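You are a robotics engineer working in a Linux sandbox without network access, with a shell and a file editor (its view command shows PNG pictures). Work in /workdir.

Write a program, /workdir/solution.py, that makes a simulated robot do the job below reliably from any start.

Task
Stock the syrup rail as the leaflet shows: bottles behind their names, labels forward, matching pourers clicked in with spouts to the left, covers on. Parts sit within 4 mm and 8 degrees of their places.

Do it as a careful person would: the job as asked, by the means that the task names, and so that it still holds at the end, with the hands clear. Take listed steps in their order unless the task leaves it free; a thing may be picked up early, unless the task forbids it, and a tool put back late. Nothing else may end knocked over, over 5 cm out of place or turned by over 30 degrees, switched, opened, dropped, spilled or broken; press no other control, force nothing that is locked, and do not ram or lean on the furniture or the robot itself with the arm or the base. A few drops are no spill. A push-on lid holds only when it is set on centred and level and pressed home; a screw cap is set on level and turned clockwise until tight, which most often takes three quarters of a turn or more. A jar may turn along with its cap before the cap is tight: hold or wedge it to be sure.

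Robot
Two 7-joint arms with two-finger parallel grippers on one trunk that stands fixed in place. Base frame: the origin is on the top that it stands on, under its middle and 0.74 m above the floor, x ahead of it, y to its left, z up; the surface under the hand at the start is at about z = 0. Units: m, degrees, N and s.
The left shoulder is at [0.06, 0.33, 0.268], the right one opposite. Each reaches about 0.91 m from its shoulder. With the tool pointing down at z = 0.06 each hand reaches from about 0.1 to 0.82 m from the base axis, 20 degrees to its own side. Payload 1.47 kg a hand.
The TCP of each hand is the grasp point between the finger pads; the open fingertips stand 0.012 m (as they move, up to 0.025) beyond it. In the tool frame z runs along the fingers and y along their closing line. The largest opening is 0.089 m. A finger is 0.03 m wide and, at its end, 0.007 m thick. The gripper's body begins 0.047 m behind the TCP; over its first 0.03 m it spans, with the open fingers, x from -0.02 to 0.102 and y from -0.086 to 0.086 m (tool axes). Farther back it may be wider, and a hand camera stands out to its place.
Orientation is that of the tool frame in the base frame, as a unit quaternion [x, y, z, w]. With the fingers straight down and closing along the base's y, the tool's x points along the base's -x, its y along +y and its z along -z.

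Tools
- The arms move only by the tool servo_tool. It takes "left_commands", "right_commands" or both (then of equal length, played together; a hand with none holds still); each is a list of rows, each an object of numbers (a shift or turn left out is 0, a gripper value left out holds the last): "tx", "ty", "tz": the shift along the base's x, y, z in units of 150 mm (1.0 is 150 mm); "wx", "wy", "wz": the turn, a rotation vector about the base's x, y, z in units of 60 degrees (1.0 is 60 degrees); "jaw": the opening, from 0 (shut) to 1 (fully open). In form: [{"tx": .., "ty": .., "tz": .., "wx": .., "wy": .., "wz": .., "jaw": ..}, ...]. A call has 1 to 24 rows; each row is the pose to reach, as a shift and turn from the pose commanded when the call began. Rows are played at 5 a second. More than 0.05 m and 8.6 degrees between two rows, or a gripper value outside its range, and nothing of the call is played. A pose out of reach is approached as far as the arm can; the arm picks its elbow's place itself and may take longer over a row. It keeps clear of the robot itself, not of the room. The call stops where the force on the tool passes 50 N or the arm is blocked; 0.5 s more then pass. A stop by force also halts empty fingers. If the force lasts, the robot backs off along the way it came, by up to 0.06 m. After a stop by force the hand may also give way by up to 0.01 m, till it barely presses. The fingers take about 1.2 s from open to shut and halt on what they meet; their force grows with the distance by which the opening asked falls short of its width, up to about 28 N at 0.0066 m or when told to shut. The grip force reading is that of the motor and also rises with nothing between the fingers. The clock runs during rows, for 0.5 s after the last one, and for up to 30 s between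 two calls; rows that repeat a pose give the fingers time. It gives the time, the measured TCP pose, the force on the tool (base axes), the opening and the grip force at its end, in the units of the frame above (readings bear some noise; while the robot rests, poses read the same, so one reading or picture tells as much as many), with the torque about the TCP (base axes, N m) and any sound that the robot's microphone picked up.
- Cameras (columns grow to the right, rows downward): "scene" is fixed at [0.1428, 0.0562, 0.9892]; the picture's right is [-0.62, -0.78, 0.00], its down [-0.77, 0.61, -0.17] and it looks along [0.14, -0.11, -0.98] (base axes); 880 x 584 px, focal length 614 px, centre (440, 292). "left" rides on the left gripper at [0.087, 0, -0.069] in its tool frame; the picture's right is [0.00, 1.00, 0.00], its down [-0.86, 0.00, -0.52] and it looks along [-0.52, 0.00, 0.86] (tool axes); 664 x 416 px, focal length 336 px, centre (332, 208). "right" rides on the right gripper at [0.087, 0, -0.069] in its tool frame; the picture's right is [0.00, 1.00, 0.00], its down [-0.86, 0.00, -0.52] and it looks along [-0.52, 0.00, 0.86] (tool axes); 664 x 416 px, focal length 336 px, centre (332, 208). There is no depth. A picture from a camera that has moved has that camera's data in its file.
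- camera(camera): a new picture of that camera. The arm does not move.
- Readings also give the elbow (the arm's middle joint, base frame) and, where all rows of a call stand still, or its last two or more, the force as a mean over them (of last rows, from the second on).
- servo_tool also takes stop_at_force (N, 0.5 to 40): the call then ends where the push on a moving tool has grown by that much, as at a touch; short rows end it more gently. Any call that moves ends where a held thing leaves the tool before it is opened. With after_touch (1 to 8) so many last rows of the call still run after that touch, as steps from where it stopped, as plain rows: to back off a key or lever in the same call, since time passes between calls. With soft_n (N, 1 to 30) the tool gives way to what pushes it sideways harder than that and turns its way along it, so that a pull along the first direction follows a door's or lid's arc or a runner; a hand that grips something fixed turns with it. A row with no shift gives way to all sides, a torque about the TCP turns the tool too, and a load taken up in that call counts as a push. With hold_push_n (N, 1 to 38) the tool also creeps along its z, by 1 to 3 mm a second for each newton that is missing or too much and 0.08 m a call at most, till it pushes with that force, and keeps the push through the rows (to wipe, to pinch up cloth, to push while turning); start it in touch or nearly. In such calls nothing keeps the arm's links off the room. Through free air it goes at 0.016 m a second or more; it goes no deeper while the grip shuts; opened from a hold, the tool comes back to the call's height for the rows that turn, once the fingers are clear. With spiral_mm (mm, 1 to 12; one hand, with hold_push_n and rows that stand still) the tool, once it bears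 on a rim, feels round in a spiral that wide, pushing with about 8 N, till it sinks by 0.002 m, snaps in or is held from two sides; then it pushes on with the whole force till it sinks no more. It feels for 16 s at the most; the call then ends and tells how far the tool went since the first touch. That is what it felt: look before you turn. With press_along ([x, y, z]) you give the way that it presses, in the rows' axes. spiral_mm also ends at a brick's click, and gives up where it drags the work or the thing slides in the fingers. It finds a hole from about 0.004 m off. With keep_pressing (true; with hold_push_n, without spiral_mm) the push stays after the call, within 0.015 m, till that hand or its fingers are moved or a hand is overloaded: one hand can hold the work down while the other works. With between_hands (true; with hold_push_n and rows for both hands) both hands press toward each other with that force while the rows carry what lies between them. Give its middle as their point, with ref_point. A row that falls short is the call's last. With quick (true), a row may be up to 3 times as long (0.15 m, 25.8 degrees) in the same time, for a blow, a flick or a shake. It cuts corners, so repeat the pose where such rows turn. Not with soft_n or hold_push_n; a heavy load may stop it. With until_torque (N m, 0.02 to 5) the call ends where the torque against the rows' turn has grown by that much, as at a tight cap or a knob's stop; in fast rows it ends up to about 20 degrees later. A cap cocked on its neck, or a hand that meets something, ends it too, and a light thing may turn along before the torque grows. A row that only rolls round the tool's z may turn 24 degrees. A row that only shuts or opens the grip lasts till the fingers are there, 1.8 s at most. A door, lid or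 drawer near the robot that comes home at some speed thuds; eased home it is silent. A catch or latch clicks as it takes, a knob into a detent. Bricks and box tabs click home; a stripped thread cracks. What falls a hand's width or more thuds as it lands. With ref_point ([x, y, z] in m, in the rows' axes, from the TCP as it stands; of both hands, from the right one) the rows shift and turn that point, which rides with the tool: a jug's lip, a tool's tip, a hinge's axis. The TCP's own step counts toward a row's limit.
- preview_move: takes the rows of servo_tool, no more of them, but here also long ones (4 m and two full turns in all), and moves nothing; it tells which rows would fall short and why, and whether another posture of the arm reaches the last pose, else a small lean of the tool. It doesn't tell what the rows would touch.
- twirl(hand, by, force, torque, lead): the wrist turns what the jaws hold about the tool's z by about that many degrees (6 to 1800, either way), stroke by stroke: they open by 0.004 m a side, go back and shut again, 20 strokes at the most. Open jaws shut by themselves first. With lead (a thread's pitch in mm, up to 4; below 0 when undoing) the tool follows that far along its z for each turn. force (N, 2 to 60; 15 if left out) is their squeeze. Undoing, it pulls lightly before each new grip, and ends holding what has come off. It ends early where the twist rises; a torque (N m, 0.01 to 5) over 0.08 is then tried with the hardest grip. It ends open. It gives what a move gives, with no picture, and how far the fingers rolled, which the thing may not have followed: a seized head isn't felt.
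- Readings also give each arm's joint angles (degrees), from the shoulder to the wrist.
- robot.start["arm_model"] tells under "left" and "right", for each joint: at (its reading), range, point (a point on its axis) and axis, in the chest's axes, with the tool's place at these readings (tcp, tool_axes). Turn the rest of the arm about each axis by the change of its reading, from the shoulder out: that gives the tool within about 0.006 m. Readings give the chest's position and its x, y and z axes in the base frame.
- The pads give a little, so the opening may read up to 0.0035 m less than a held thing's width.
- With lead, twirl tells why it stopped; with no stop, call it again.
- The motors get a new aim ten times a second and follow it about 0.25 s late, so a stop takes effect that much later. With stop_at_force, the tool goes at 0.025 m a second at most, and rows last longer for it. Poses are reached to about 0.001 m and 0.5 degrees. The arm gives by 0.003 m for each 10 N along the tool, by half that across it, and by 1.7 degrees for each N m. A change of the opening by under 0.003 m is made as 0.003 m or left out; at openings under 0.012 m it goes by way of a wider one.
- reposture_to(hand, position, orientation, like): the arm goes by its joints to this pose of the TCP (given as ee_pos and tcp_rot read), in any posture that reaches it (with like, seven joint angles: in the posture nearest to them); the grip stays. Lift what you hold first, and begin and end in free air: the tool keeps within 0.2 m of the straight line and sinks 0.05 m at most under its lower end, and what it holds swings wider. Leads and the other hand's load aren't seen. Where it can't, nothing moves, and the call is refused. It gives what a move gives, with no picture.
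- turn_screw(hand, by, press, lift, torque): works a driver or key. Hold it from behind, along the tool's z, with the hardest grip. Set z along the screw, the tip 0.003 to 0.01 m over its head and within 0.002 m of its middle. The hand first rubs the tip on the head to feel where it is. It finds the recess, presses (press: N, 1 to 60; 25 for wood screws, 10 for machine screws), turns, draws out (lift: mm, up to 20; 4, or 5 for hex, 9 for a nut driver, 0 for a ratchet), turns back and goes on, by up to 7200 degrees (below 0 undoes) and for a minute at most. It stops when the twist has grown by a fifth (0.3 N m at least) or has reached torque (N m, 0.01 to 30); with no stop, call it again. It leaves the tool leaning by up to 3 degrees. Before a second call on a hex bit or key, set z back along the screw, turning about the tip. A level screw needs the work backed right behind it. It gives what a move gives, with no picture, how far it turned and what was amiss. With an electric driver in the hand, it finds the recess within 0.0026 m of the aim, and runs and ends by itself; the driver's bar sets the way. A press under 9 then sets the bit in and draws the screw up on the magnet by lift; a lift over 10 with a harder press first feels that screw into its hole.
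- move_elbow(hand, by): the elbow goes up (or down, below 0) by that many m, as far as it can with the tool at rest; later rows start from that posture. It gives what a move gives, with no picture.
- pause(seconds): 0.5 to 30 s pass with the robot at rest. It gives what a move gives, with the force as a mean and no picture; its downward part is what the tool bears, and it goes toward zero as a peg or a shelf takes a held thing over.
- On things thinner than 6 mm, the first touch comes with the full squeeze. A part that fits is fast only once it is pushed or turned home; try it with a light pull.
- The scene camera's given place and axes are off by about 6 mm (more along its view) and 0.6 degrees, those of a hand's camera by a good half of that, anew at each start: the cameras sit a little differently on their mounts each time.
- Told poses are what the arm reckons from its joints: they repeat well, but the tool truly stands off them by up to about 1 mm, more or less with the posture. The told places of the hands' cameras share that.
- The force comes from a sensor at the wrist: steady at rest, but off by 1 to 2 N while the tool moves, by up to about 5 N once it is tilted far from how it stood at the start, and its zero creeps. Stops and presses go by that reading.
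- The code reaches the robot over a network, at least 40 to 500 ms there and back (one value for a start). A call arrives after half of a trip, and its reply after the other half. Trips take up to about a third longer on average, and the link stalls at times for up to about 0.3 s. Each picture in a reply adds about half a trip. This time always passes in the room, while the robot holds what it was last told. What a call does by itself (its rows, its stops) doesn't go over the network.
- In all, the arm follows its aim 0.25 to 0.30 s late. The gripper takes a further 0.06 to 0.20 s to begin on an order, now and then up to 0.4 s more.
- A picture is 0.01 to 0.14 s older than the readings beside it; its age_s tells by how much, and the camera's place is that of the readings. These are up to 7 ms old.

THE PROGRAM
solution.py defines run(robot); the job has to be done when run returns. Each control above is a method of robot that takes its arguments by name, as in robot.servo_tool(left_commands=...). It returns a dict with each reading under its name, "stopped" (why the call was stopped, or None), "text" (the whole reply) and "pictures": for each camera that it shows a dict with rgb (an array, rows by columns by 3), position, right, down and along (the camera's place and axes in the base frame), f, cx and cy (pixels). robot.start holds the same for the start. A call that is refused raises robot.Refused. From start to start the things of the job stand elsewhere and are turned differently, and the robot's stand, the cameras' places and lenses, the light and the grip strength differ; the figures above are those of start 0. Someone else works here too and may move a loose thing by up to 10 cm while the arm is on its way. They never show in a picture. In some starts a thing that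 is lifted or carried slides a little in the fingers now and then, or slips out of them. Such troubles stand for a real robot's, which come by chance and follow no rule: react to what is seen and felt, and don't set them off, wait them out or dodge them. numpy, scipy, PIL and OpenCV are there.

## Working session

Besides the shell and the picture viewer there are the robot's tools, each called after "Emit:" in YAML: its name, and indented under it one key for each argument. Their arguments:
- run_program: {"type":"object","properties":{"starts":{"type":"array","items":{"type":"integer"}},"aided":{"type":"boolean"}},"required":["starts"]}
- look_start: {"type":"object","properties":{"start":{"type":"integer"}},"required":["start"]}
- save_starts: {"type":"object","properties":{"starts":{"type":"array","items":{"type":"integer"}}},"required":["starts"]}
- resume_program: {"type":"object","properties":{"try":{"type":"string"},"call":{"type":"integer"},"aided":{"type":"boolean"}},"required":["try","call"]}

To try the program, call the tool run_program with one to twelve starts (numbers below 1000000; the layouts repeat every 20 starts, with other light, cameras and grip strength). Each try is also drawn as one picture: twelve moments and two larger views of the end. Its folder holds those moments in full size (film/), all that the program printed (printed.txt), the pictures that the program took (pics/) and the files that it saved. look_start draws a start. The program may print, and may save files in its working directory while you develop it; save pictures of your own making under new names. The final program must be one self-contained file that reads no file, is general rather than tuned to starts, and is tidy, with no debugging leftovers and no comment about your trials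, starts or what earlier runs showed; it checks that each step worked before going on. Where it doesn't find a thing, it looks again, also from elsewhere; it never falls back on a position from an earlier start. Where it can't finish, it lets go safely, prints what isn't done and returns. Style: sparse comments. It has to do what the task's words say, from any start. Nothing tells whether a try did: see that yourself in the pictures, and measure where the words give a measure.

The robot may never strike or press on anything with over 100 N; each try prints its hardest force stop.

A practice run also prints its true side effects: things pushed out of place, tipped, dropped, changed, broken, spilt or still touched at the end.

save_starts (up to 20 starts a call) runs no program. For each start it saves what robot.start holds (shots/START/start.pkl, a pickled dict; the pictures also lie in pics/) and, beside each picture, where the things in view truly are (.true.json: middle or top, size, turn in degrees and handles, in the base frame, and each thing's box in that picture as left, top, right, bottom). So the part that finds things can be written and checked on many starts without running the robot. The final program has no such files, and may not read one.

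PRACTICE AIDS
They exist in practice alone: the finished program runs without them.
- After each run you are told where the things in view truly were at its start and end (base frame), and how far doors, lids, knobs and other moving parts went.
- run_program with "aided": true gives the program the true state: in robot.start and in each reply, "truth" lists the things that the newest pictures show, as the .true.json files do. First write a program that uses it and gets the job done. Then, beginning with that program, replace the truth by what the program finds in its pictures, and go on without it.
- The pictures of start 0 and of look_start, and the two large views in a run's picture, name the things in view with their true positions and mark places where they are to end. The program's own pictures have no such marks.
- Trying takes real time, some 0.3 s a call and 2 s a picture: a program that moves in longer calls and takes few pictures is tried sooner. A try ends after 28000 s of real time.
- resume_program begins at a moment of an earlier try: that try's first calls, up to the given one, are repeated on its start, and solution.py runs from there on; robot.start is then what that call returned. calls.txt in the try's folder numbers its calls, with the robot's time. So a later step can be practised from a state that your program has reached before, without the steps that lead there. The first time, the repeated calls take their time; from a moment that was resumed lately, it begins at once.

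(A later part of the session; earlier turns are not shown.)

View /workdir/runs/058_start2175/film.png

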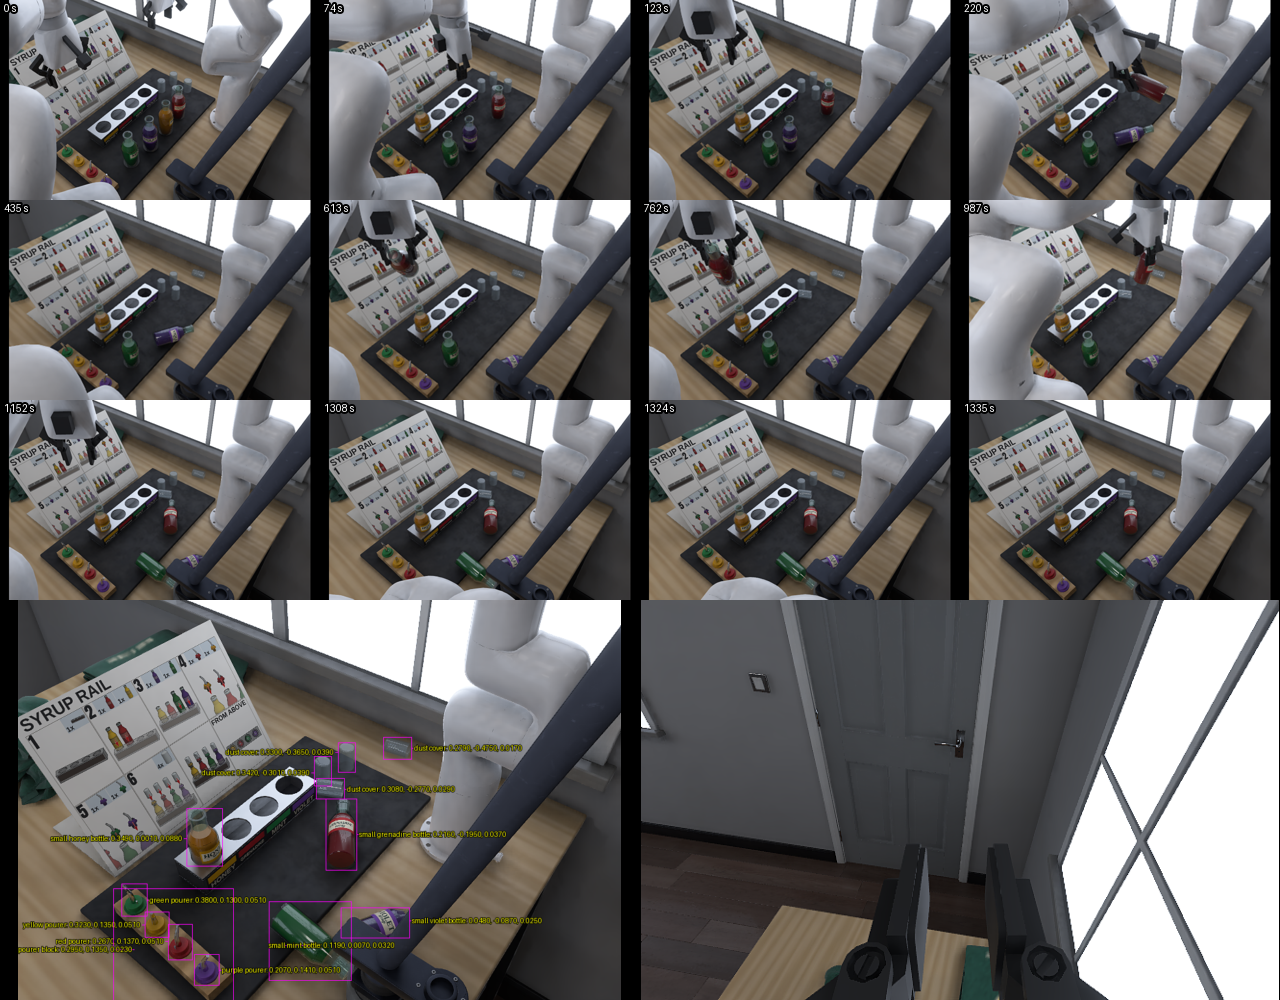

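```bash
cd /workdir && ls && wc -l src/*.py final_v1.py cand_v2.py && cat src/m1.py
```

```text
base0.py
build.py
cal0.py
cand_v2.py
covp.pkl
ds.py
dsum.py
dsx.py
e.py
ed.py
final_v1.py
fits.py
fl.py
fl2.py
lib0.py
m1.py
mkres.py
mount0.npy
mv.py
off.py
pics
plan.py
runs
sheet.py
shots
sl.py
slips.py
solution.py
src
src_bak1
src_bak2
src_bak3
src_bak4
src_bak5
src_bak6
start0
t.py
t2.py
t3.py
t4.py
t5.py
t6.py
t7.py
truth_all.txt
v
vis0.py
   217 src/a_aided.py
    90 src/a_motion.py
   115 src/dev.py
   676 src/j1.py
   205 src/m1.py
    32 src/probe1.py
    34 src/probe2.py
   345 src/v1.py
    68 src/v2.py
   138 src/v3.py
    50 src/x_all.py
    61 src/x_b2.py
    27 src/x_bfall.py
    10 src/x_bottles.py
    37 src/x_cfall.py
    17 src/x_cov.py
    60 src/x_drop.py
    45 src/x_fall.py
    29 src/x_hang.py
    40 src/x_help.py
    37 src/x_near.py
    10 src/x_prep.py
    25 src/x_probe.py
    12 src/x_r.py
    25 src/x_t.py
    45 src/x_tab.py
  1367 final_v1.py
  1405 cand_v2.py
  5222 total


SHOULDER = np.array([0.06, 0.33, 0.268])
FULL_OPENING, OPENING = 0.0888, 0.046
PAD = 0.012
TWIST_LIMIT, WRIST_REACH = 152, 0.618
TRAVEL, HOVER, MARGIN = 0.27, 0.15, 0.012
HOME, HOME_JOINTS = np.array([0.3, 0.05, 0.39, -50, 0, 0]), [45, -20, 3, 108, 0, 90, 0]
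LEANS, LEAST_LEAN, MOST_LEAN = np.arange(0, 45, 2), -30, 65

# A pose is x, y, z of the middle of the pads, the heading of the camera's side of the hand,
# the fingers' lean toward that side, and their sway across it.
# The camera, and spheres (x, y, z, radius) round the open hand, in tool axes from the middle of the pads:
CAMERA = (0.087, 0, -0.081)
HAND = np.array([(0, 0, -0.105, 0.042), (0, 0, -0.15, 0.047), (0, 0, -0.2, 0.055), (0, 0, -0.26, 0.075),
                 (-0.045, 0, -0.125, 0.03), (*CAMERA, 0.023), (0.06, 0, -0.115, 0.025)]
                + [(x, side * (OPENING / 2 + y), z, radius) for side in (-1, 1) for x, y, z, radius in
                   [(0, 0.023, -0.072, 0.02), (0, 0.015, -0.04, 0.018), (-0.009, 0.006, -0.017, 0.009),
                    (0.009, 0.006, -0.017, 0.009), (-0.009, 0.003, 0.006, 0.007), (0.009, 0.003, 0.006, 0.007)]])
# Posts (x, y, radius, top) round the robot's own shoulders and camera mast.
TRUNK = [(0.06, 0.33, 0.08, 0.4), (0.06, -0.33, 0.08, 0.4), (0.02, 0.0, 0.055, 1.0)]


class Setback(Exception):
    """A step did not go as expected."""


def tool_axes(poses):
    return Rotation.from_euler('ZYX', poses[..., 3:] * [1, -1, 1] + [0, 0, 180], degrees=True).as_matrix()


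def outward(position):
    return bearing(position[:2] - SHOULDER[:2])


def shifted(pose, by, turn=0.0):
    return pose + np.r_[by, turn, 0, 0]


def at_height(pose, height):
    return np.r_[pose[:2], height, pose[3:]]


def posed(position, heading, leans=LEANS, nearest=0.18):
    """The pose with the first of these leans that the wrist reaches, or None.

    A hand too near the shoulder would swing the elbow out into the room; one behind it would meet the trunk.
    """
    twist = wrap(heading - outward(position))
    poses = np.array([[*position, outward(position) + twist, lean, 0] for lean in leans])
    fingers = tool_axes(poses)[:, :, 2]
    arm = position - (0.247 + PAD) * fingers - SHOULDER
    along = (arm * fingers).sum(axis=1)
    across = np.linalg.norm(np.cross(arm, fingers), axis=1) - 0.076
    distance = np.minimum(np.linalg.norm(arm[:, :2], axis=1), apart(position, SHOULDER))
    reached = poses[(np.hypot(along, across) <= WRIST_REACH) & (distance > nearest) & (arm[:, 0] > 0)]
    return reached[0] if len(reached) and abs(twist) <= TWIST_LIMIT else None


def raised(pose, height=TRAVEL):
    """A pose brought up to a height, or as near to it as leaning further allows."""
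    heading = outward(pose) + np.clip(pose[3] - outward(pose), 1 - TWIST_LIMIT, TWIST_LIMIT - 1)
    higher = (posed(np.r_[pose[:2], z], heading, LEANS[LEANS > min(pose[4], LEANS[-1]) - 1.5], 0)
              for z in np.arange(height, pose[2] + 0.002, -0.01))
    return next((stop for stop in higher if stop is not None), pose)


def hand_centres(poses, opening):
    spread = np.sign(HAND[:, 1:2]) * [0, (opening - OPENING) / 2, 0]
    return poses[:, None, :3] + (HAND[:, :3] + spread) @ tool_axes(poses).transpose(0, 2, 1)


def clearance(poses, posts, opening=OPENING):
    """The open hand's least distance from upright posts over some poses."""
    centres = hand_centres(poses, opening)[:, :, None]
    aside = np.linalg.norm(centres[..., :2] - posts[:, :2], axis=-1) - posts[:, 2]
    above = centres[..., 2] - posts[:, 3]
    gaps = np.hypot(np.maximum(aside, 0), np.maximum(above, 0)) + np.minimum(np.maximum(aside, above), 0)
    return float((gaps - HAND[:, 3:]).min())


def route(start, goal, corners, radius, posts):
    """A short, clear way between posts for a round thing, by two of the corners at most; None if there is none."""
    points = np.vstack([start, goal, corners])[:, :2]
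    offsets, spans = (posts[:, :2] - points[:, None])[:, None], (points - points[:, None])[:, :, None]
    lengths = np.linalg.norm(spans, axis=-1)
    shares = np.clip((offsets * spans).sum(axis=-1) / (lengths ** 2 + 1e-12), 0, 1)
    gaps = np.linalg.norm(offsets - shares[..., None] * spans, axis=-1) - posts[:, 2] - radius
    blocked = (gaps < np.minimum(gaps[0, 0] - 0.001, 0.6 * MARGIN)).any(axis=-1)
    tight = np.maximum(1.5 * MARGIN - gaps.min(axis=-1), 0)
    costs = (lengths[..., 0] + 0.02 + 8 * tight) * (lengths[..., 0] > 0) + 10 * blocked
    totals = costs[0][:, None] + costs + costs[1]
    best = np.unravel_index(np.argmin(totals), totals.shape)
    return [points[i] for i in dict.fromkeys(best) if i > 1] + [points[1]] if totals.min() < 10 else None


def row(shift, turn):
    return dict(zip(('tx', 'ty', 'tz', 'wx', 'wy', 'wz'), map(float, [*shift / 0.15, *turn / 60])))


def park_right_arm(robot):
    """Fold the right arm up over its shoulder, out of the left one's way."""
    start, goal = np.array(robot.start['right_ee_pos']), np.array([0.52, -0.27, 0.38])
    turn = outward(start * [1, -1, 1]) - outward(goal * [1, -1, 1])
    robot.servo_tool(right_commands=[dict(row(share * (goal - start), share * turn * UP), jaw=0.25)
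                                     for share in np.linspace(0.1, 1, 12)])
    robot.move_elbow(hand='right', by=0.25)

    joints, model = [95, 4, -87, 50, 0, 45, 0], robot.start['arm_model']['right']
    position, axes = np.array(model['tcp']), Rotation.from_matrix(np.transpose(model['tool_axes']))
    for angle, at, point, axis in reversed(list(zip(joints, model['at'], model['point'], model['axis']))):
        swing = Rotation.from_rotvec(np.array(axis) * (angle - at), degrees=True)
        position, axes = point + swing.apply(position - point), swing * axes
    reply = robot.reposture_to(hand='right', position=(position + SHOULDER[2] * UP).tolist(),
                               orientation=axes.as_quat().tolist(), like=joints)
    if reply['right_ee_pos'][2] < 0.7:
        raise Setback('the right arm did not get out of the way')


class Arm:
    """The left arm; pose is what it was last told, position where the pads are."""

    def __init__(self, robot):
        self.robot = robot
        self.read(robot.start, resync=True)

    def read(self, reply, resync=False):
        axes = Rotation.from_quat(reply['left_tcp_rot'])
        self.position = reply['left_ee_pos'] + axes.apply(PAD * UP)
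        self.width, self.push = reply['left_grip_width'], reply['left_force'][2]
        self.joints = reply['left_joint angles']
        if resync or reply['stopped'] or 'out of reach' in reply['text']:
            heading, pitch, roll = axes.as_euler('ZYX', degrees=True)
            near = outward(self.position) + self.joints[4] + self.joints[6]
            self.pose = np.r_[self.position, near + wrap(heading - near), -pitch, wrap(roll - 180)]
        return reply

    def rows(self, poses):
        poses = np.vstack([self.pose, poses])
        axes = tool_axes(poses)
        tcps = poses[:, :3] - PAD * axes[:, :, 2]
        turns = Rotation.from_matrix(axes @ axes[0].T).as_rotvec(degrees=True)
        for before, turn in zip(turns, turns[1:]):
            if np.linalg.norm(turn - before) > 180:
                turn *= 1 - 360 / np.linalg.norm(turn)
        return [row(tcp - tcps[0], turn) for tcp, turn in zip(tcps[1:], turns[1:])]

    def reaches(self, stops):
        stops = [self.pose] + stops
        poses = [np.linspace(a, b, 24 // (len(stops) - 1) + 1)[1:] for a, b in zip(stops, stops[1:])]
        return 'every row is in reach' in self.robot.preview_move(left_commands=self.rows(np.vstack(poses)))['text']

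    def play(self, poses, **options):
        reply = self.robot.servo_tool(left_commands=self.rows(poses), **options)
        self.pose = poses[-1]
        return self.read(reply)

    def move(self, pose, step=0.04):
        change = pose - self.pose
        count = int(np.ceil(max(np.linalg.norm(change[:3]) / step, abs(change[3:]).sum() / 8) - 0.02))
        if not count:
            return
        shares = np.r_[0.4, 1:count, count - 0.4, count] / count if count > 2 else np.arange(1, count + 1) / count
        for poses in np.array_split(self.pose + shares[:, None] * change, len(shares) // 23 + 1):
            reply = self.play(poses)
            short = np.linalg.norm(self.position - poses[-1, :3]) > 0.004 or abs(self.pose - poses[-1]).max() > 3
            if reply['stopped'] or short:
                self.read(reply, resync=True)
                raise Setback(reply['stopped'] or 'the arm fell short')

    def withdraw(self):
        """Rise and go home by the joints, which undoes any drift of the elbow."""
        with suppress(Setback):
            self.move(raised(self.pose, TRAVEL + 0.03), step=0.02)
            self.move(np.r_[max(self.pose[0], 0.2), self.pose[1:]])
        if self.position[2] > TRAVEL:
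            axes = Rotation.from_matrix(tool_axes(HOME))
            with suppress(self.robot.Refused):
                self.read(self.robot.reposture_to(hand='left', position=(HOME[:3] - axes.apply(PAD * UP)).tolist(),
                                                  orientation=axes.as_quat().tolist(), like=HOME_JOINTS), resync=True)

    def lower(self, height, force, step=0.01):
        """Go down to a height; tells whether a touch ended that early."""
        count = int(np.clip(np.ceil((self.pose[2] - height) / step), 1, 24))
        poses = np.linspace(self.pose, at_height(self.pose, height), count + 1)[1:]
        return bool(self.play(poses, stop_at_force=force)['stopped'])

    def jaws(self, opening):
        self.read(self.robot.servo_tool(left_commands=[{'jaw': opening / FULL_OPENING}]))

    def weigh(self):
        self.read(self.robot.pause(seconds=0.5))
        return self.push

    def press(self, limit):
        """Push straight down, harder and harder; tells whether something clicked."""
        start, unloaded, clicked = self.position, self.push, False
        for _ in range(40):
            reply = self.play(shifted(self.pose, np.r_[(start - self.position)[:2], -0.002])[None])
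            clicked = any(sound in str(reply.get('heard')) for sound in ('snap', 'click'))
            if clicked or reply['stopped'] or self.push - unloaded > limit or start[2] - self.position[2] > 0.01:
                break
        DEV.say('    press', _, round(self.push - unloaded, 1), (self.position - start) * 1e3, reply.get('heard'))  #DEV
        self.play(np.linspace(self.pose, np.r_[start[:2], self.position[2], self.pose[3:]], 3)[1:])
        return clicked
```

```bash
cd /workdir && sed -n 1,420p src/j1.py
```

```text
TRIES = 4
OVERVIEWS = [(0.38, -0.06, 0.39, 0), (0.34, -0.1, 0.37, -90), (0.42, 0.08, 0.39, -20), (0.26, -0.06, 0.39, 190)]
CLOSE_VIEWS = [(0.085, 0), (0.085, 0.04), (0.14, 0), (0.14, 0.05), (0.14, 0.1), (0.21, 0), (0.21, 0.07), (0.21, 0.14)]


class Thing:
    def __init__(self, shape, syrup, foot):
        self.shape, self.syrup, self.foot = shape, syrup, foot
        self.views = []

    def posts(self):
        return [(*self.foot[:2], radius, self.foot[2] + top) for radius, top in self.shape.bulk]

    def replaces(self, other):
        if self.syrup and (self.shape, self.syrup) == (other.shape, other.syrup):
            return True
        return np.linalg.norm(self.foot - other.foot) < 0.022


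class Job:
    def __init__(self, robot):
        self.robot, self.arm = robot, Arm(robot)
        self.mount, self.rail, self.slots = np.zeros(6), None, None
        self.things, self.placed, self.block = [], {}, []
        self.doubted, self.glimpsed, self.blocked, self.upset, self.last_seen = [], [], [], set(), None
        self.target, self.held, self.origin = None, None, None

    def look(self):
        return View(self.robot.camera(camera='left')['pictures']['left'], self.mount)

    def remember(self, thing):
        self.things = [other for other in self.things if not thing.replaces(other)] + [thing]

    def posts(self, without=None):
        posts = TRUNK + [post for thing in self.things if thing not in (without, self.held) for post in thing.posts()]
        if self.rail:
            posts += [(*self.rail.at(back, left)[:2], 0.014, RAIL_TOP)
                      for back in (-0.021, 0.021) for left in np.linspace(-0.136, 0.136, 20)]
            # The leaflet leans back behind the rail, and the table ends at a wall on the right.
            posts += [(*self.rail.at(10 + back, 0)[:2], 10, top)
                      for back, top in ((0.125, 0.05), (0.145, 0.1), (0.165, 0.17), (0.19, 0.27))]
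            posts += [(*self.rail.at(0, -10.44)[:2], 10, 1)]
        return np.array(posts)

    def way(self, pose, start=None, margin=MARGIN):
        """The stops on a clear way to a pose: straight, or else over everything."""
        start = self.arm.pose if start is None else start
        if clearance(np.linspace(start, pose, 24), self.posts()) > margin:
            return [pose]
        return [raised(start), raised(pose), pose]

    def travel(self, pose):
        for stop in self.way(pose):
            self.arm.move(stop)

    def was_blocked(self, pose):
        """How often the fingers met something when they went down like this."""
        return sum(apart(pose, other) < 0.012 and abs(wrap(2 * (pose[3] - other[3]))) < 50 for other in self.blocked)

    def descend(self, height):
        if self.arm.lower(height, 5) and self.arm.position[2] > height + 0.003:
            self.blocked.append(self.arm.pose)
            raise Setback('the fingers met something on the way down')

    def choose(self, position, wish, gripped=None, depth=0.0, aside=0.0, leans=LEANS):
        """A pose at a position, headed near a wish, with room and reach for the hand down to a depth."""
        posts, options, refused = self.posts(gripped), [], []
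        for turn in np.arange(-180, 180, 5):
            pose = posed(position + aside * unit(wish + turn), wish + turn, leans)
            if pose is not None and raised(pose)[2] > TRAVEL - 0.003:
                low = shifted(pose, -depth * UP)
                room = clearance(np.vstack([np.linspace(low, pose, 3), np.linspace(pose, raised(pose), 5)]), posts)
                if room > -0.003:
                    cost = abs(turn) + 2 * pose[4] + 15000 * max(MARGIN - room, 0) + 300 * self.was_blocked(pose)
                    options.append((cost, pose, low))
        for _, pose, low in sorted(options, key=itemgetter(0)):
            if all(abs(pose[3] - heading) > 14 for heading in refused):
                if self.arm.reaches(self.way(pose) + [low]):
                    DEV.say('    choose', pose, 'wish', round(wrap(wish)), 'room', round(clearance(np.linspace(low, pose, 3), posts) * 1e3), refused) if depth or refused else 0  #DEV
                    return pose
                refused.append(pose[3])
        raise Setback('the hand has no room or reach')

    def look_from(self, position, heading):
        """A view from a position, or from as near to it as the arm gets; None if it has no way there."""
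        for pull in np.arange(0, 0.35, 0.02):
            pose = posed(position - pull * unit(outward(position)), heading, [0])
            if pose is not None:
                if clearance(pose[None], self.posts()) < MARGIN or not self.arm.reaches(self.way(pose)):
                    break
                self.travel(pose)
                return self.look()
        return None

    def overviews(self):
        views = (self.look_from(np.array(pose[:3]), pose[3]) for pose in OVERVIEWS)
        return (view for view in views if view)

    def survey(self, view, shape):
        """The loose things of a shape in a view, the likeliest first."""
        found, posts = [], np.array(TRUNK + [post for thing in self.placed.values() for post in thing.posts()])
        for syrup in [s for s in SYRUPS if (shape.name, s) not in self.placed] if shape.tint else [None]:
            hits = [(fit, Thing(shape, syrup, foot)) for fit, foot in search(view, shape, self.rail.middle, syrup)
                    if fit > shape.least_fit and not hidden(foot + 0.03 * UP, view.position, posts)
                    and all(apart(foot, place) > 0.01 for place in self.doubted)]
            found += hits[:1 if syrup else 4]
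        for _, thing in found:
            self.remember(thing)
        DEV.survey(found, self)  #DEV
        return [thing for _, thing in found]

    def prepare(self):
        """Clear the right arm away, find the rail, calibrate the camera on it and read its names."""
        for heading in (self.arm.pose[3], -60):
            self.arm.move(np.array([0.4, 0.12, 0.39, heading, 0, 0]))
        self.arm.jaws(OPENING)
        park_right_arm(self.robot)
        for overview in self.overviews():
            rail, fit = find_rail(overview)
            DEV.say('rail', rail.middle, rail.turn, fit)  #DEV
            if fit > 0.6:
                break
        else:
            raise Setback('the rail was not found')
        views = [overview]
        for back, left, height, heading in ((0, 0.08, 0.28, 0), (0, -0.06, 0.28, -90), (-0.07, 0, 0.3, 190)):
            views.append(self.look_from(np.r_[rail.at(back, left)[:2], height], rail.turn + heading))
        views = [view for view in views if view]
        self.mount, self.rail = calibrate(views, rail)
        self.last_seen = self.rail.middle
        DEV.calibrated(self, views)  #DEV
        self.slots = self.rail.names(views[-1])
        for left in (0.05, -0.05):
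            if not self.slots:
                view = self.look_from(self.rail.at(-0.09, left) + 0.22 * UP, self.rail.turn + 200)
                self.slots = view and self.rail.names(view)
        if not self.slots:
            raise Setback('the names on the rail could not be read')
        for shape in (BOTTLE, POURER, COVER):
            self.survey(overview, shape)
        self.block = [(*thing.foot[:2], 0.03, 0.034) for thing in self.things if thing.shape is POURER]

    def wanted(self, thing, shape, syrup):
        return thing.shape is shape and thing.syrup in (syrup, None) and thing not in self.placed.values()

    def missing(self, shape):
        """Whether one of the covers, which are all alike, has fallen and is not accounted for."""
        return shape is COVER and shape.name in self.upset and sum(t.shape is shape for t in self.things) < len(SYRUPS)

    def seek(self, shape, syrup):
        """Look round where a loose thing was last seen, then over the whole board.

        Gives the thing if it stands free, and else its lie.
        """
        upset, syrup, studied = shape.name in self.upset, syrup if shape.tint else None, []
        known = [thing.foot for thing in self.things if self.wanted(thing, shape, syrup) and not self.missing(shape)]
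        near = np.r_[np.mean(known or [self.last_seen], axis=0)[:2], 0.31]
        nearby = (self.look_from(near + 0.03 * unit(heading), heading)
                  for heading in outward(near) + np.array([-45, 50, 135, -130]))
        for view in filter(None, chain(nearby, self.overviews())):
            found = [thing for thing in self.survey(view, shape) if self.wanted(thing, shape, syrup)]
            if found and not (upset and shape is COVER or self.crowded(found[0])):
                return found[0]
            standing = [thing.foot + 0.02 * UP for thing in found]
            lying = self.suspects(view, shape, syrup) if upset else ()
            suspects = chain(lying, standing) if self.missing(shape) else chain(standing, lying)
            for lie in filter(None, (self.study(hub, shape, syrup, studied) for hub in suspects)):
                thing = Thing(shape, syrup, lie.hub - FALLEN[shape.name].hub * UP)
                self.things = [other for other in self.things
                               if not (self.wanted(other, shape, syrup) and thing.replaces(other))]
                if not (lie.tilt or self.crowded(thing)):
                    self.remember(thing)
                    return thing
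                if self.handlings(FALLEN[shape.name], lie):
                    return lie
        self.last_seen, self.doubted = near, []
        self.things = [thing for thing in self.things if not self.wanted(thing, shape, syrup)]
        self.upset.add(shape.name)
        raise Setback(f'the {shape.name} was not found within reach')

    def find(self, shape, syrup):
        """A loose thing that stands free; one that has fallen is stood up."""
        laid = np.zeros(3)
        for _ in range(2 * TRIES):
            found = self.seek(shape, syrup)
            if isinstance(found, Thing):
                return found
            # The two ends of a lying cover look alike, but those of one that stood upside down are known.
            if slanted(found.azimuth, found.tilt) @ laid < -0.8:
                found = found._replace(azimuth=found.azimuth + 180)
            laid = self.right(FALLEN[shape.name], found) * (found.tilt == 180)
        raise Setback(f'the {shape.name} could not be stood up')

    def crowded(self, thing):
        """Whether the hand can't take a standing thing from above."""
        with suppress(Setback):
            self.approach(thing, outward(thing.foot))
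            return False
        return True

    def suspects(self, view, shape, syrup):
        """Places in a view where a fallen thing may lie, the likeliest first; a faint cover must show twice."""
        lies = search_fallen(view, FALLEN[shape.name], self.rail.middle, np.vstack([self.posts(), *self.block]), syrup)
        DEV.say('  fallen?', [(round(lie.fit, 2), lie.hub[:2]) for lie in lies if lie.fit > .3])  #DEV
        before, self.glimpsed = self.glimpsed, self.glimpsed + [lie.hub for lie in lies if lie.fit > 0.42]
        for lie in sorted(lies, key=lambda lie: -lie.fit):
            again = any(apart(lie.hub, hub) < 0.016 for hub in before)
            if lie.fit > (0.35 if syrup else 0.5 if again else 0.68):
                yield lie.hub

    def study(self, hub, shape, syrup, studied):
        """How a thing stands or lies near a place that was not studied yet; None if it is not there."""
        if any(apart(hub, other) < 0.02 for other in studied):
            return None
        studied.append(hub)
        fallen, views = FALLEN[shape.name], self.close_views(hub)
        DEV.say('    views', len(views), hub) if len(views) < 2 else 0  #DEV
        if len(views) < 2:
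            return None
        foot, fit = locate(views, shape, np.r_[hub[:2], 0], 0.02, (0, 0.006, 0.012, 0.018))
        # Upside down, a cover shows much the same outline, but seems to float.
        floating = foot[2] - self.rail.ground(foot)
        if fit < 0.58:
            lie = locate_fallen(views, fallen, hub)
        elif shape is COVER and floating > 0.0043:
            lie = Lie(fit, foot + (fallen.hub - floating) * UP, 0, 180)
        else:
            lie = Lie(fit, foot + fallen.hub * UP, 0, 0)
        DEV.lie(shape, syrup, lie, views)  #DEV
        if lie.fit > fallen.least_fit and all(coloured(view, fallen, lie.hub[None], syrup) for view in views):
            return lie
        return None

    def close_views(self, hub):
        """Two views of a place near the ground, with nothing in the way."""
        posts, views = self.posts(), []
        others = posts[apart(posts, hub) > 0.015] + [0, 0, 0.008, 0.008]
        others[:, 2] = np.minimum(others[:, 2], apart(others, hub) - 0.003)
        headings = outward(hub) + np.array(sorted(range(-150, 151, 25), key=lambda twist: abs(abs(twist) - 40)))
        for (distance, aside), lean, heading in product(CLOSE_VIEWS, (0, 15, 30), headings):
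            pose = posed(hub - distance * slanted(heading, 180 - lean) + aside * unit(heading), heading, [lean], 0.25)
            if len(views) == 2 or pose is None or pose[0] < 2 * SHOULDER[0]:
                continue
            if clearance(np.linspace(pose, raised(pose), 5), posts) > MARGIN:
                eye = pose[:3] + tool_axes(pose) @ CAMERA
                if (all(apart(eye, view.position) > 0.1 for view in views)
                        and not hidden(hub, eye, others) and self.arm.reaches(self.way(pose))):
                    self.travel(pose)
                    views.append(self.look())
        if views:
            self.arm.withdraw()
        return views

    def bench(self):
        """The place in front of the rail with most room for the hand to swing."""
        def room(spot):
            poses = np.array([[*spot[:2], 0.035, self.rail.turn + heading, lean, 0]
                              for heading, lean in ((-70, LEAST_LEAN), (-100, LEAST_LEAN), (-80, 0), (-80, 50))])
            return min(clearance(poses, posts, 0.06), 0.025)

        posts = np.vstack([self.posts(), *self.block])
        spots = [self.rail.at(back, left) for left in (0, 0.04, -0.04, 0.08, -0.08) for back in (-0.14, -0.12)]
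        return max(spots, key=room)

    def stance(self, hub, heading, lean, opening, posts, asides=(0,)):
        """A pose that has a hub between the pads, and a cost for its lack of room; None if there is none."""
        options = []
        for aside in asides:
            pose = posed(hub - 0.006 * slanted(heading, 180 - lean) + aside * unit(float(heading)), heading, [lean])
            if pose is not None:
                centres = hand_centres(pose[None], opening)[0]
                lift = max(0.004 - (centres[:, 2] - HAND[:, 3] - self.rail.ground(centres)).min(), 0)
                pose = shifted(pose, lift * UP)
                room = clearance(np.linspace(pose, at_height(pose, HOVER), 7), posts, opening)
                cost = lean ** 2 / 40 + 8000 * (lift + abs(aside) / 2) + 15000 * max(0.007 - room, 0)
                if lift < 0.007 and room > -0.003:
                    options.append((cost + 500 * self.was_blocked(pose), pose))
        return min(options, key=itemgetter(0), default=None)

    def handlings(self, fallen, lie):
        """Ways to take a fallen thing to the bench, as (grip, rest, opening); those that raise it most come first.

        Leaning the hand raises it. What can't be raised is laid down along the rail, where it can be.
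        """
        posts, bench, options = np.vstack([self.posts(), *self.block]), self.bench(), []
        holds = product([lie.azimuth], fallen.skews) if lie.tilt % 180 else product(range(0, 180, 15), [0])
        tilts = {tilt for tilt in (0, fallen.slack, fallen.tilts[0], lie.tilt) if tilt <= lie.tilt}
        for (azimuth, skew), side, lean, tilt in product(holds, (1, -1), range(LEAST_LEAN, MOST_LEAN + 1, 5), tilts):
            end, offset, kept = lean + side * (lie.tilt - tilt), skew + 90 * (1 - side), tilt == lie.tilt
            if not LEAST_LEAN <= end <= MOST_LEAN or (skew and not kept):
                continue
            crest = fallen.crest if skew > 45 else 0
            opening = fallen.girth + 0.018 + (0 if crest else 0.022 * abs(np.sin(np.radians(skew))))
            grip = self.stance(lie.hub + crest * UP, azimuth + offset, lean, opening, posts,
                               (0, -0.006, 0.006) if skew else (0,))
            sink = (np.array(fallen.profile) - [0, fallen.hub]) @ [np.sin(np.radians(tilt)), -np.cos(np.radians(tilt))]
            hub = np.r_[bench[:2], BOARD_TOP + sink.max() + crest]
            for turn in (0, 25, -25, 50, -50) if grip else ():
                rest = self.stance(hub, self.rail.turn - 80 + turn + offset, end, opening, posts)
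                if rest:
                    cost = 1.3 * grip[0] + rest[0] + abs(skew) + abs(turn) + 3 * tilt + 150 * kept + 1e4 * crest
                    options.append((cost, grip[1], rest[1], opening))
        return [option[1:] for option in sorted(options, key=itemgetter(0))]

    def low_way(self, grip, rest):
        """The stops between two poses near the ground, as low as the room in front of the rail allows."""
        posts, start, goal = self.posts(), at_height(grip, HOVER), at_height(rest, HOVER)
        least = min(clearance(np.array([start, goal]), posts) - 0.004, 0.02)
        aisle = np.r_[self.rail.at(-0.15, (start[:3] - self.rail.middle) @ self.rail.left)[:2], start[2:]]
        upright = [np.r_[pose[:4], 10, 0] for pose in (aisle, goal)]
        for corners in ([], [aisle], upright, [aisle, *upright]):
            stops = [start, *corners, goal]
            if clearance(np.vstack([np.linspace(a, b, 16) for a, b in zip(stops, stops[1:])]), posts) > least:
                return stops
        return [start, raised(start), raised(goal), goal]

    def right(self, fallen, lie):
        """Take a fallen thing one step toward standing; gives the way its top then points."""
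        @cache
        def reached(*pose):
            return arm.reaches(self.way(at_height(pose, HOVER)) + [np.array(pose)])

        arm, options = self.arm, self.handlings(fallen, lie)
        for grip, rest, opening in islice((o for o in options if reached(*o[0]) and reached(*o[1])), 40):
            there, across = self.way(at_height(grip, HOVER)), self.low_way(grip, rest) + [shifted(rest, 0.015 * UP)]
            if arm.reaches(there + [grip] + across + [rest]):
                break
        else:
            raise Setback('the hand has no room or reach for what has fallen')
        DEV.say('  right', grip, rest, round(opening, 3), len(there), len(across))  #DEV
        self.last_seen = lie.hub
        arm.jaws(opening)
        for stop in there + [at_height(grip, 0.09)]:
            arm.move(stop)
        self.descend(grip[2])
        arm.jaws(0)
        width = arm.width
        DEV.say('    gripped', width, arm.position)  #DEV
        try:
            for stop in across:
                if arm.width < 0.001:
                    raise Setback('what has fallen is not in the fingers')
                arm.move(stop, step=0.025)
        finally:
            self.last_seen = arm.position
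            if arm.width > 0.001:
                arm.lower(rest[2] - 0.006, 5, step=0.003)
            DEV.say('    rested', arm.width, arm.position)  #DEV
            arm.jaws(max(opening, min(width + 0.016, FULL_OPENING)))
            arm.move(at_height(arm.pose, HOVER), step=0.02)
            arm.jaws(OPENING)
        arm.withdraw()
        return tool_axes(rest) @ tool_axes(grip).T @ slanted(lie.azimuth, lie.tilt)

    def observe(self, thing, heading, aside=0.0):
        """Take one more view of a thing from just above it, and correct its place."""
        shape, first = thing.shape, not thing.views
        self.travel(self.choose(thing.foot + (shape.bulk[-1][1] + 0.04) * UP, heading, aside=aside))
        thing.views.append(self.look())
        reach, depths = (0.01, (-0.012, -0.006, 0, 0.006)) if first else (0.003, (-0.003, 0, 0.003))
        foot, _ = locate(thing.views, shape, thing.foot, reach, depths)
        fit = locate(thing.views[-1:], shape, foot, 0.0014, free_height=False)[1]
        DEV.located('observe', thing, foot, fit, self)  #DEV
        if fit < shape.least_fit - (0 if first else 0.14):
            self.doubted.append(thing.foot)
            raise Setback(f'the {shape.name} is not where it was expected')
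        thing.foot = foot

    def inspect(self, thing):
        """Two fresh views of a thing that stands in the rail."""
        thing.views = []
        for heading in sorted(self.rail.turn + np.array([-205, -125]), key=lambda h: abs(h - self.arm.pose[3])):
            self.observe(thing, heading, aside=0.02)

    def label(self, bottle):
        """The bearing of a bottle's label, looking from more sides till an end of it shows."""
        for side in (1, -1, 1):
            angle, ends = label_bearing(bottle.views, bottle.foot)
            if ends and len(bottle.views) > 1:
                break
            self.observe(bottle, angle + side * (-45 if wrap(angle - outward(bottle.foot)) > 0 else 45))
        return label_bearing(bottle.views, bottle.foot)[0]

    def label_error(self, bottle):
        return DEV.angle('label', bottle, wrap(self.rail.turn + 180 - self.label(bottle)))  #DEV
        return wrap(self.rail.turn + 180 - self.label(bottle))

    def bottle_error(self, pourer):
        """The label's error, as the views of the pourer on that bottle show it."""
        angle, ends = label_bearing(pourer.views, np.r_[pourer.foot[:2], BOTTLE.seat])
        DEV.angle(f'label{ends}', self.placed['bottle', pourer.syrup], wrap(self.rail.turn + 180 - angle))  #DEV
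        return wrap(self.rail.turn + 180 - angle) if ends else 0.0

    def spout_error(self, pourer):
        return DEV.angle('spout', pourer, wrap(self.rail.turn + 90 - spout_bearing(pourer.views, pourer.foot)))  #DEV
        return wrap(self.rail.turn + 90 - spout_bearing(pourer.views, pourer.foot))

    def approach(self, thing, wish, least_lean=0):
        above, leans = thing.shape.bulk[-1][1] + 0.03, LEANS[LEANS >= least_lean]
        return self.choose(thing.foot + above * UP, wish, thing, above - thing.shape.pinch, leans=leans)

    def grip(self, thing, wish, least_lean=0):
        arm, shape = self.arm, thing.shape
        self.travel(self.approach(thing, wish, least_lean))
        self.descend(thing.foot[2] + shape.pinch)
        foot, fit = locate([self.look()], shape, thing.foot, 0.005, free_height=False)
        DEV.located('around', thing, foot, fit, self)  #DEV
        if fit < 0.3 or apart(foot, thing.foot) > 0.004:
            raise Setback(f'the {shape.name} is not between the fingers')
        arm.jaws(0)
        if abs(arm.width - shape.width) > 0.004:
            raise Setback(f'the fingers did not close on the {shape.name}')

    def check_grip(self):
        if abs(self.arm.width - self.held.shape.width) > 0.005:
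            raise Setback(f'the {self.held.shape.name} slipped out of the fingers')

    def release(self, thing):
```

```bash
cd /workdir && sed -n 420,680p src/j1.py
```

```text
    def release(self, thing):
        self.arm.jaws(OPENING)
        self.held = None
        self.arm.move(raised(self.arm.pose, thing.foot[2] + thing.shape.bulk[-1][1] + 0.03), step=0.02)

    def lane(self, goal):
        """A low way for a held bottle, as its foot's height and the corners.

        Should it slip, its fall is short, but long enough to clear the fingers, which would drag it over.
        """
        posts, start = self.posts(), self.arm.position
        corners = [self.rail.at(back, left) for back in (-0.15, -0.12, -0.095, -0.078, -0.069, -0.04)
                   for left in np.arange(-0.28, 0.2, 0.02)]
        gate = goal - max((goal - self.rail.middle) @ self.rail.back + 0.076, 0) * self.rail.back
        for height, end in ((BOARD_TOP + 0.035, gate), (RAIL_TOP + 0.025, goal)):
            if start[2] < height + BOTTLE.pinch + 0.02:
                way = route(start, end, corners, BOTTLE.bulk[0][0], posts[posts[:, 3] > height - 0.008])
                if way:
                    return height, way
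        return 0.18, [goal[:2]]

    def low_stops(self, goal):
        """Stops that take a small thing just over the other loose ones to the free board in front of its place."""
        posts, start = self.posts(), raised(self.arm.pose, self.held.shape.bulk[-1][1] + 0.028 + self.held.shape.pinch)
        lefts = (np.array([start[:3], goal]) - self.rail.middle) @ self.rail.left
        least = min(clearance(start[None], posts) - 0.002, MARGIN)
        for back, twist in product((-0.12, -0.14, -0.16), (start[3] - outward(start), 0, -30, 30)):
            corners = [self.rail.at(back, left) for left in np.clip(lefts, -0.19, 0.19)]
            stops = [start] + [np.r_[corner[:2], start[2], outward(corner) + twist, start[4:]] for corner in corners]
            poses = np.vstack([np.linspace(a, b, 12) for a, b in zip(stops, stops[1:] + [raised(stops[-1])])])
            if clearance(poses, posts) > least and self.arm.reaches(stops):
                return stops
        return []

    def carry(self, pose):
        """Take what the hand holds to a pose: a bottle between the others, and all else over them."""
        arm, shape = self.arm, self.held.shape
        if shape is not BOTTLE and arm.pose[2] < 0.15 < pose[2]:
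            for stop in self.low_stops(pose[:3]):
                DEV.say('    low', stop)  #DEV
                arm.move(stop, step=0.025)
                self.check_grip()
        height, way = self.lane(pose[:3]) if shape is BOTTLE else (0.24, [pose[:2]])
        DEV.say('    route', np.array(way).ravel(), height)  #DEV
        height += shape.pinch
        over, twist = raised(pose, height), arm.pose[3] - outward(arm.pose)
        stops = [raised(arm.pose, height)]
        stops += [np.r_[corner, height, outward(corner) + twist, over[4:]] for corner in way]
        for stop in stops + [np.r_[way[-1], height, over[3:]], np.r_[way[-1], over[2:]], over, pose]:
            arm.move(stop, step=0.025)
            self.check_grip()

    def aim(self, syrup):
        """Line the held thing up over its place; gives the pads' height when it is home."""
        arm, shape, view = self.arm, self.held.shape, self.look()
        foot, fit = locate_held(view, shape, arm.position, arm.pose[3])
        DEV.located('held', self.held, foot, fit, self); DEV.inhand(self, foot)  #DEV
        if fit < 0.3:
            raise Setback(f'the {shape.name} is not straight in the fingers')
        if shape is BOTTLE:
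            empty = [self.slots[s] for s in SYRUPS if s != syrup and (shape.name, s) not in self.placed]
            rail = refit_rail([view], self.rail, empty, (3, 2))
            place, fit = rail.hole(self.slots[syrup]), rail.fit(view, empty)
        else:
            base = self.base(shape, syrup)
            place, fit = locate([view], base.shape, base.foot, 0.003, free_height=False)
        DEV.say('    target', (place - self.place(shape, syrup))[:2] * 1e3, round(fit, 2), 'shift', (place - foot)[:2] * 1e3)  #DEV
        if fit < 0.25:
            raise Setback(f'the place for the {shape.name} is not where it was expected')
        home = shape.seat + arm.position[2] - foot[2]
        arm.move(shifted(arm.pose, np.r_[(place - foot)[:2], 0]), step=0.005)
        return home

    def base(self, shape, syrup):
        return self.placed[BOTTLE.name if shape is POURER else POURER.name, syrup]

    def place(self, shape, syrup):
        spot = self.rail.hole(self.slots[syrup]) if shape is BOTTLE else self.base(shape, syrup).foot
        return np.r_[spot[:2], shape.seat]

    def set_down(self, syrup):
        """Lower the held thing into its place, feeling for the opening if it lands on the rim."""
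        arm, shape = self.arm, self.held.shape
        above = arm.pose[2]
        for feel in (False, False, True):
            home = self.aim(syrup)
            touched = arm.lower(home - 0.008, 5)
            DEV.say('    down', touched, round((arm.position[2] - home) * 1e3, 1), arm.push, arm.width)  #DEV
            self.check_grip()
            if feel and arm.position[2] > home + 0.006:
                arm.read(self.robot.servo_tool(left_commands=[{}] * 3, hold_push_n=8, spiral_mm=4,
                                               press_along=[0, 0, -1]), resync=True)
                arm.lower(home - 0.008, 3)
            if touched and arm.position[2] < home + 0.006:
                return
            arm.move(at_height(arm.pose, above), step=0.02)
        raise Setback(f'the {shape.name} did not go into its place')

    def transfer(self, thing, syrup):
        shape, place, self.target = thing.shape, self.place(thing.shape, syrup), thing
        self.observe(thing, self.arm.pose[3])
        if shape is BOTTLE:
            turn = self.label_error(thing)
        else:
            self.observe(thing, outward(thing.foot) + (40 if self.arm.pose[3] < outward(thing.foot) else -40))
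            turn = self.spout_error(thing) if shape is POURER else outward(place) - outward(thing.foot)
        above, depth = np.r_[place[:2], shape.entry + shape.pinch + 0.025], shape.entry + 0.025 - shape.seat
        under = thing if shape is BOTTLE else self.base(shape, syrup)
        # Share the turn between the two ends of the wrist's range, and lean as far as the place needs.
        self.grip(thing, outward(thing.foot) - wrap(turn - outward(place) + outward(thing.foot)) / 2,
                  self.choose(above, outward(place), under, depth)[4])
        self.held, self.origin = thing, self.arm.pose
        pose = self.choose(above, self.origin[3] + turn, under, depth, leans=self.origin[4:5])
        self.arm.move(shifted(self.arm.pose, 0.025 * UP), step=0.0125)
        self.carry(pose)
        self.set_down(syrup)
        thing.foot, self.target = place, None
        self.release(thing)

    def covered(self, place):
        """Whether a cover shows at a place; being clear, it may do so from one side only."""
        for heading in (-125, -60, -205):
            self.travel(self.choose(place + 0.095 * UP, self.rail.turn + heading, aside=0.02))
            fit = locate([self.look()], SEATED_COVER, place, 0.002, free_height=False)[1]
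            DEV.say('    covered', round(fit, 2))  #DEV
            if fit > 0.45:
                return True
        return False

    def arrived(self, shape, syrup):
        """Whether a thing is seen to sit in its place."""
        place = self.place(shape, syrup)
        thing = Thing(shape, syrup, place)
        if shape is COVER:
            seen = self.covered(place)
        else:
            try:
                self.inspect(thing)
                seen = np.linalg.norm(thing.foot - place) < 0.0045
            except Setback:
                seen = False
        if seen:
            self.remember(thing)
            self.placed[shape.name, syrup] = thing
        return seen

    def bring(self, shape, syrup):
        if self.origin is not None and self.arrived(shape, syrup):
            return
        self.transfer(self.find(shape, syrup), syrup)
        if not self.arrived(shape, syrup):
            raise Setback(f'the {shape.name} does not sit in its place')

    def turn(self, thing, error, tolerance):
        """Turn a thing where it stands till its error is within a tolerance."""
        if len(thing.views) < 2:
            self.inspect(thing)
        for _ in range(TRIES):
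            by = error(thing)
            if abs(by) <= tolerance:
                return
            thing.views = []
            self.grip(thing, outward(thing.foot) + np.clip(-60, -140 - min(by, 0), 140 - max(by, 0)))
            self.arm.move(shifted(self.arm.pose, np.zeros(3), by))
            self.release(thing)
            self.inspect(thing)
        raise Setback(f'the {thing.shape.name} did not turn to its bearing')

    def click(self, pourer):
        arm = self.arm
        self.turn(pourer, lambda thing: self.spout_error(thing) - self.bottle_error(thing), 3)
        pourer.views = []
        self.grip(pourer, self.rail.turn - 90)
        unloaded = arm.push
        clicked = arm.press(42)
        if not clicked:
            # A pourer that is fast lifts its bottle.
            arm.move(shifted(arm.pose, 0.006 * UP), step=0.003)
            clicked = unloaded - arm.weigh() > 2
            arm.lower(arm.pose[2] - 0.01, 5)
        self.release(pourer)
        if not clicked:
            raise Setback('the pourer did not click in')

    def stand_up(self):
        """Hold a pourer that hangs by its spout upright, low over a free part of the board."""
        arm, spot = self.arm, self.bench()
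        arm.move(raised(arm.pose, 0.29), step=0.02)
        for height in (0.29, 0.11):
            arm.move(np.r_[spot[:2], height, outward(spot), 0, 0], step=0.02)
        foot, fit = locate([self.look()], POURER, arm.position - POURER.pinch * UP, 0.012,
                           np.arange(-0.036, -0.008, 0.006), free_height=False)
        sway = -np.degrees(np.arctan2((foot - arm.position) @ unit(arm.pose[3] + 90), 0.025))
        DEV.located('hanging', self.held, foot, fit, self); DEV.say('    sway', sway)  #DEV
        if fit > 0.35:
            arm.move(np.r_[arm.pose[:5], sway])
        DEV.shot(self.held)  #DEV

    def recover(self):
        """Set down what the hand still holds, open it and rise."""
        arm, thing = self.arm, self.held
        for _ in range(2):
            with suppress(Setback):
                if thing and abs(arm.width - thing.shape.width) < 0.005:
                    self.carry(shifted(self.origin, 0.025 * UP))
                elif thing and thing.shape is POURER and arm.width > 0.002:
                    self.stand_up()
                break
        if thing:
            if arm.width > 0.002:
                arm.lower(BOARD_TOP + 0.02, 5)
            self.upset.add(thing.shape.name)
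        if self.target:
            self.last_seen = arm.position if thing else self.target.foot
            self.things = [other for other in self.things if other is not self.target]
        arm.jaws(OPENING)
        self.target = self.held = None
        with suppress(self.robot.Refused):
            arm.withdraw()

    def retry(self, step, *arguments):
        for _ in range(2 * TRIES):
            try:
                return step(*arguments)
            except (Setback, self.robot.Refused) as setback:
                reason = str(setback)
                DEV.say('SETBACK', reason, 'width', self.arm.width, self.arm.pose); held = self.held; DEV.shot(held)  #DEV
                self.recover()
                DEV.shot(held)  #DEV
        raise Setback(reason)

    def stock(self, shape, syrup):
        DEV.step(self, shape, syrup)  #DEV
        self.doubted, self.glimpsed, self.origin = [], [], None
        self.retry(self.bring, shape, syrup)
        thing = self.placed[shape.name, syrup]
        if shape is BOTTLE:
            self.retry(self.turn, thing, self.label_error, 3)
        elif shape is POURER:
            self.retry(self.click, thing)
            # Once clicked in, the pourer turns its bottle along.
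            self.retry(self.turn, thing, lambda thing: (self.spout_error(thing) + self.bottle_error(thing)) / 2, 2)


def run(robot):
    job = Job(robot)
    steps = [(shape, syrup) for shape in (BOTTLE, POURER, COVER) for syrup in SYRUPS]
    try:
        job.prepare()
        while steps:
            job.stock(*steps[0])
            steps.pop(0)
        job.travel(posed(np.array([0.36, 0.3, 0.33]), -60))
    except (Setback, robot.Refused) as setback:
        with suppress(Setback, robot.Refused):
            job.recover()
        print(f'Stopped because {setback}. Not done:', ', '.join(f'{syrup} {shape.name}' for shape, syrup in steps))
```

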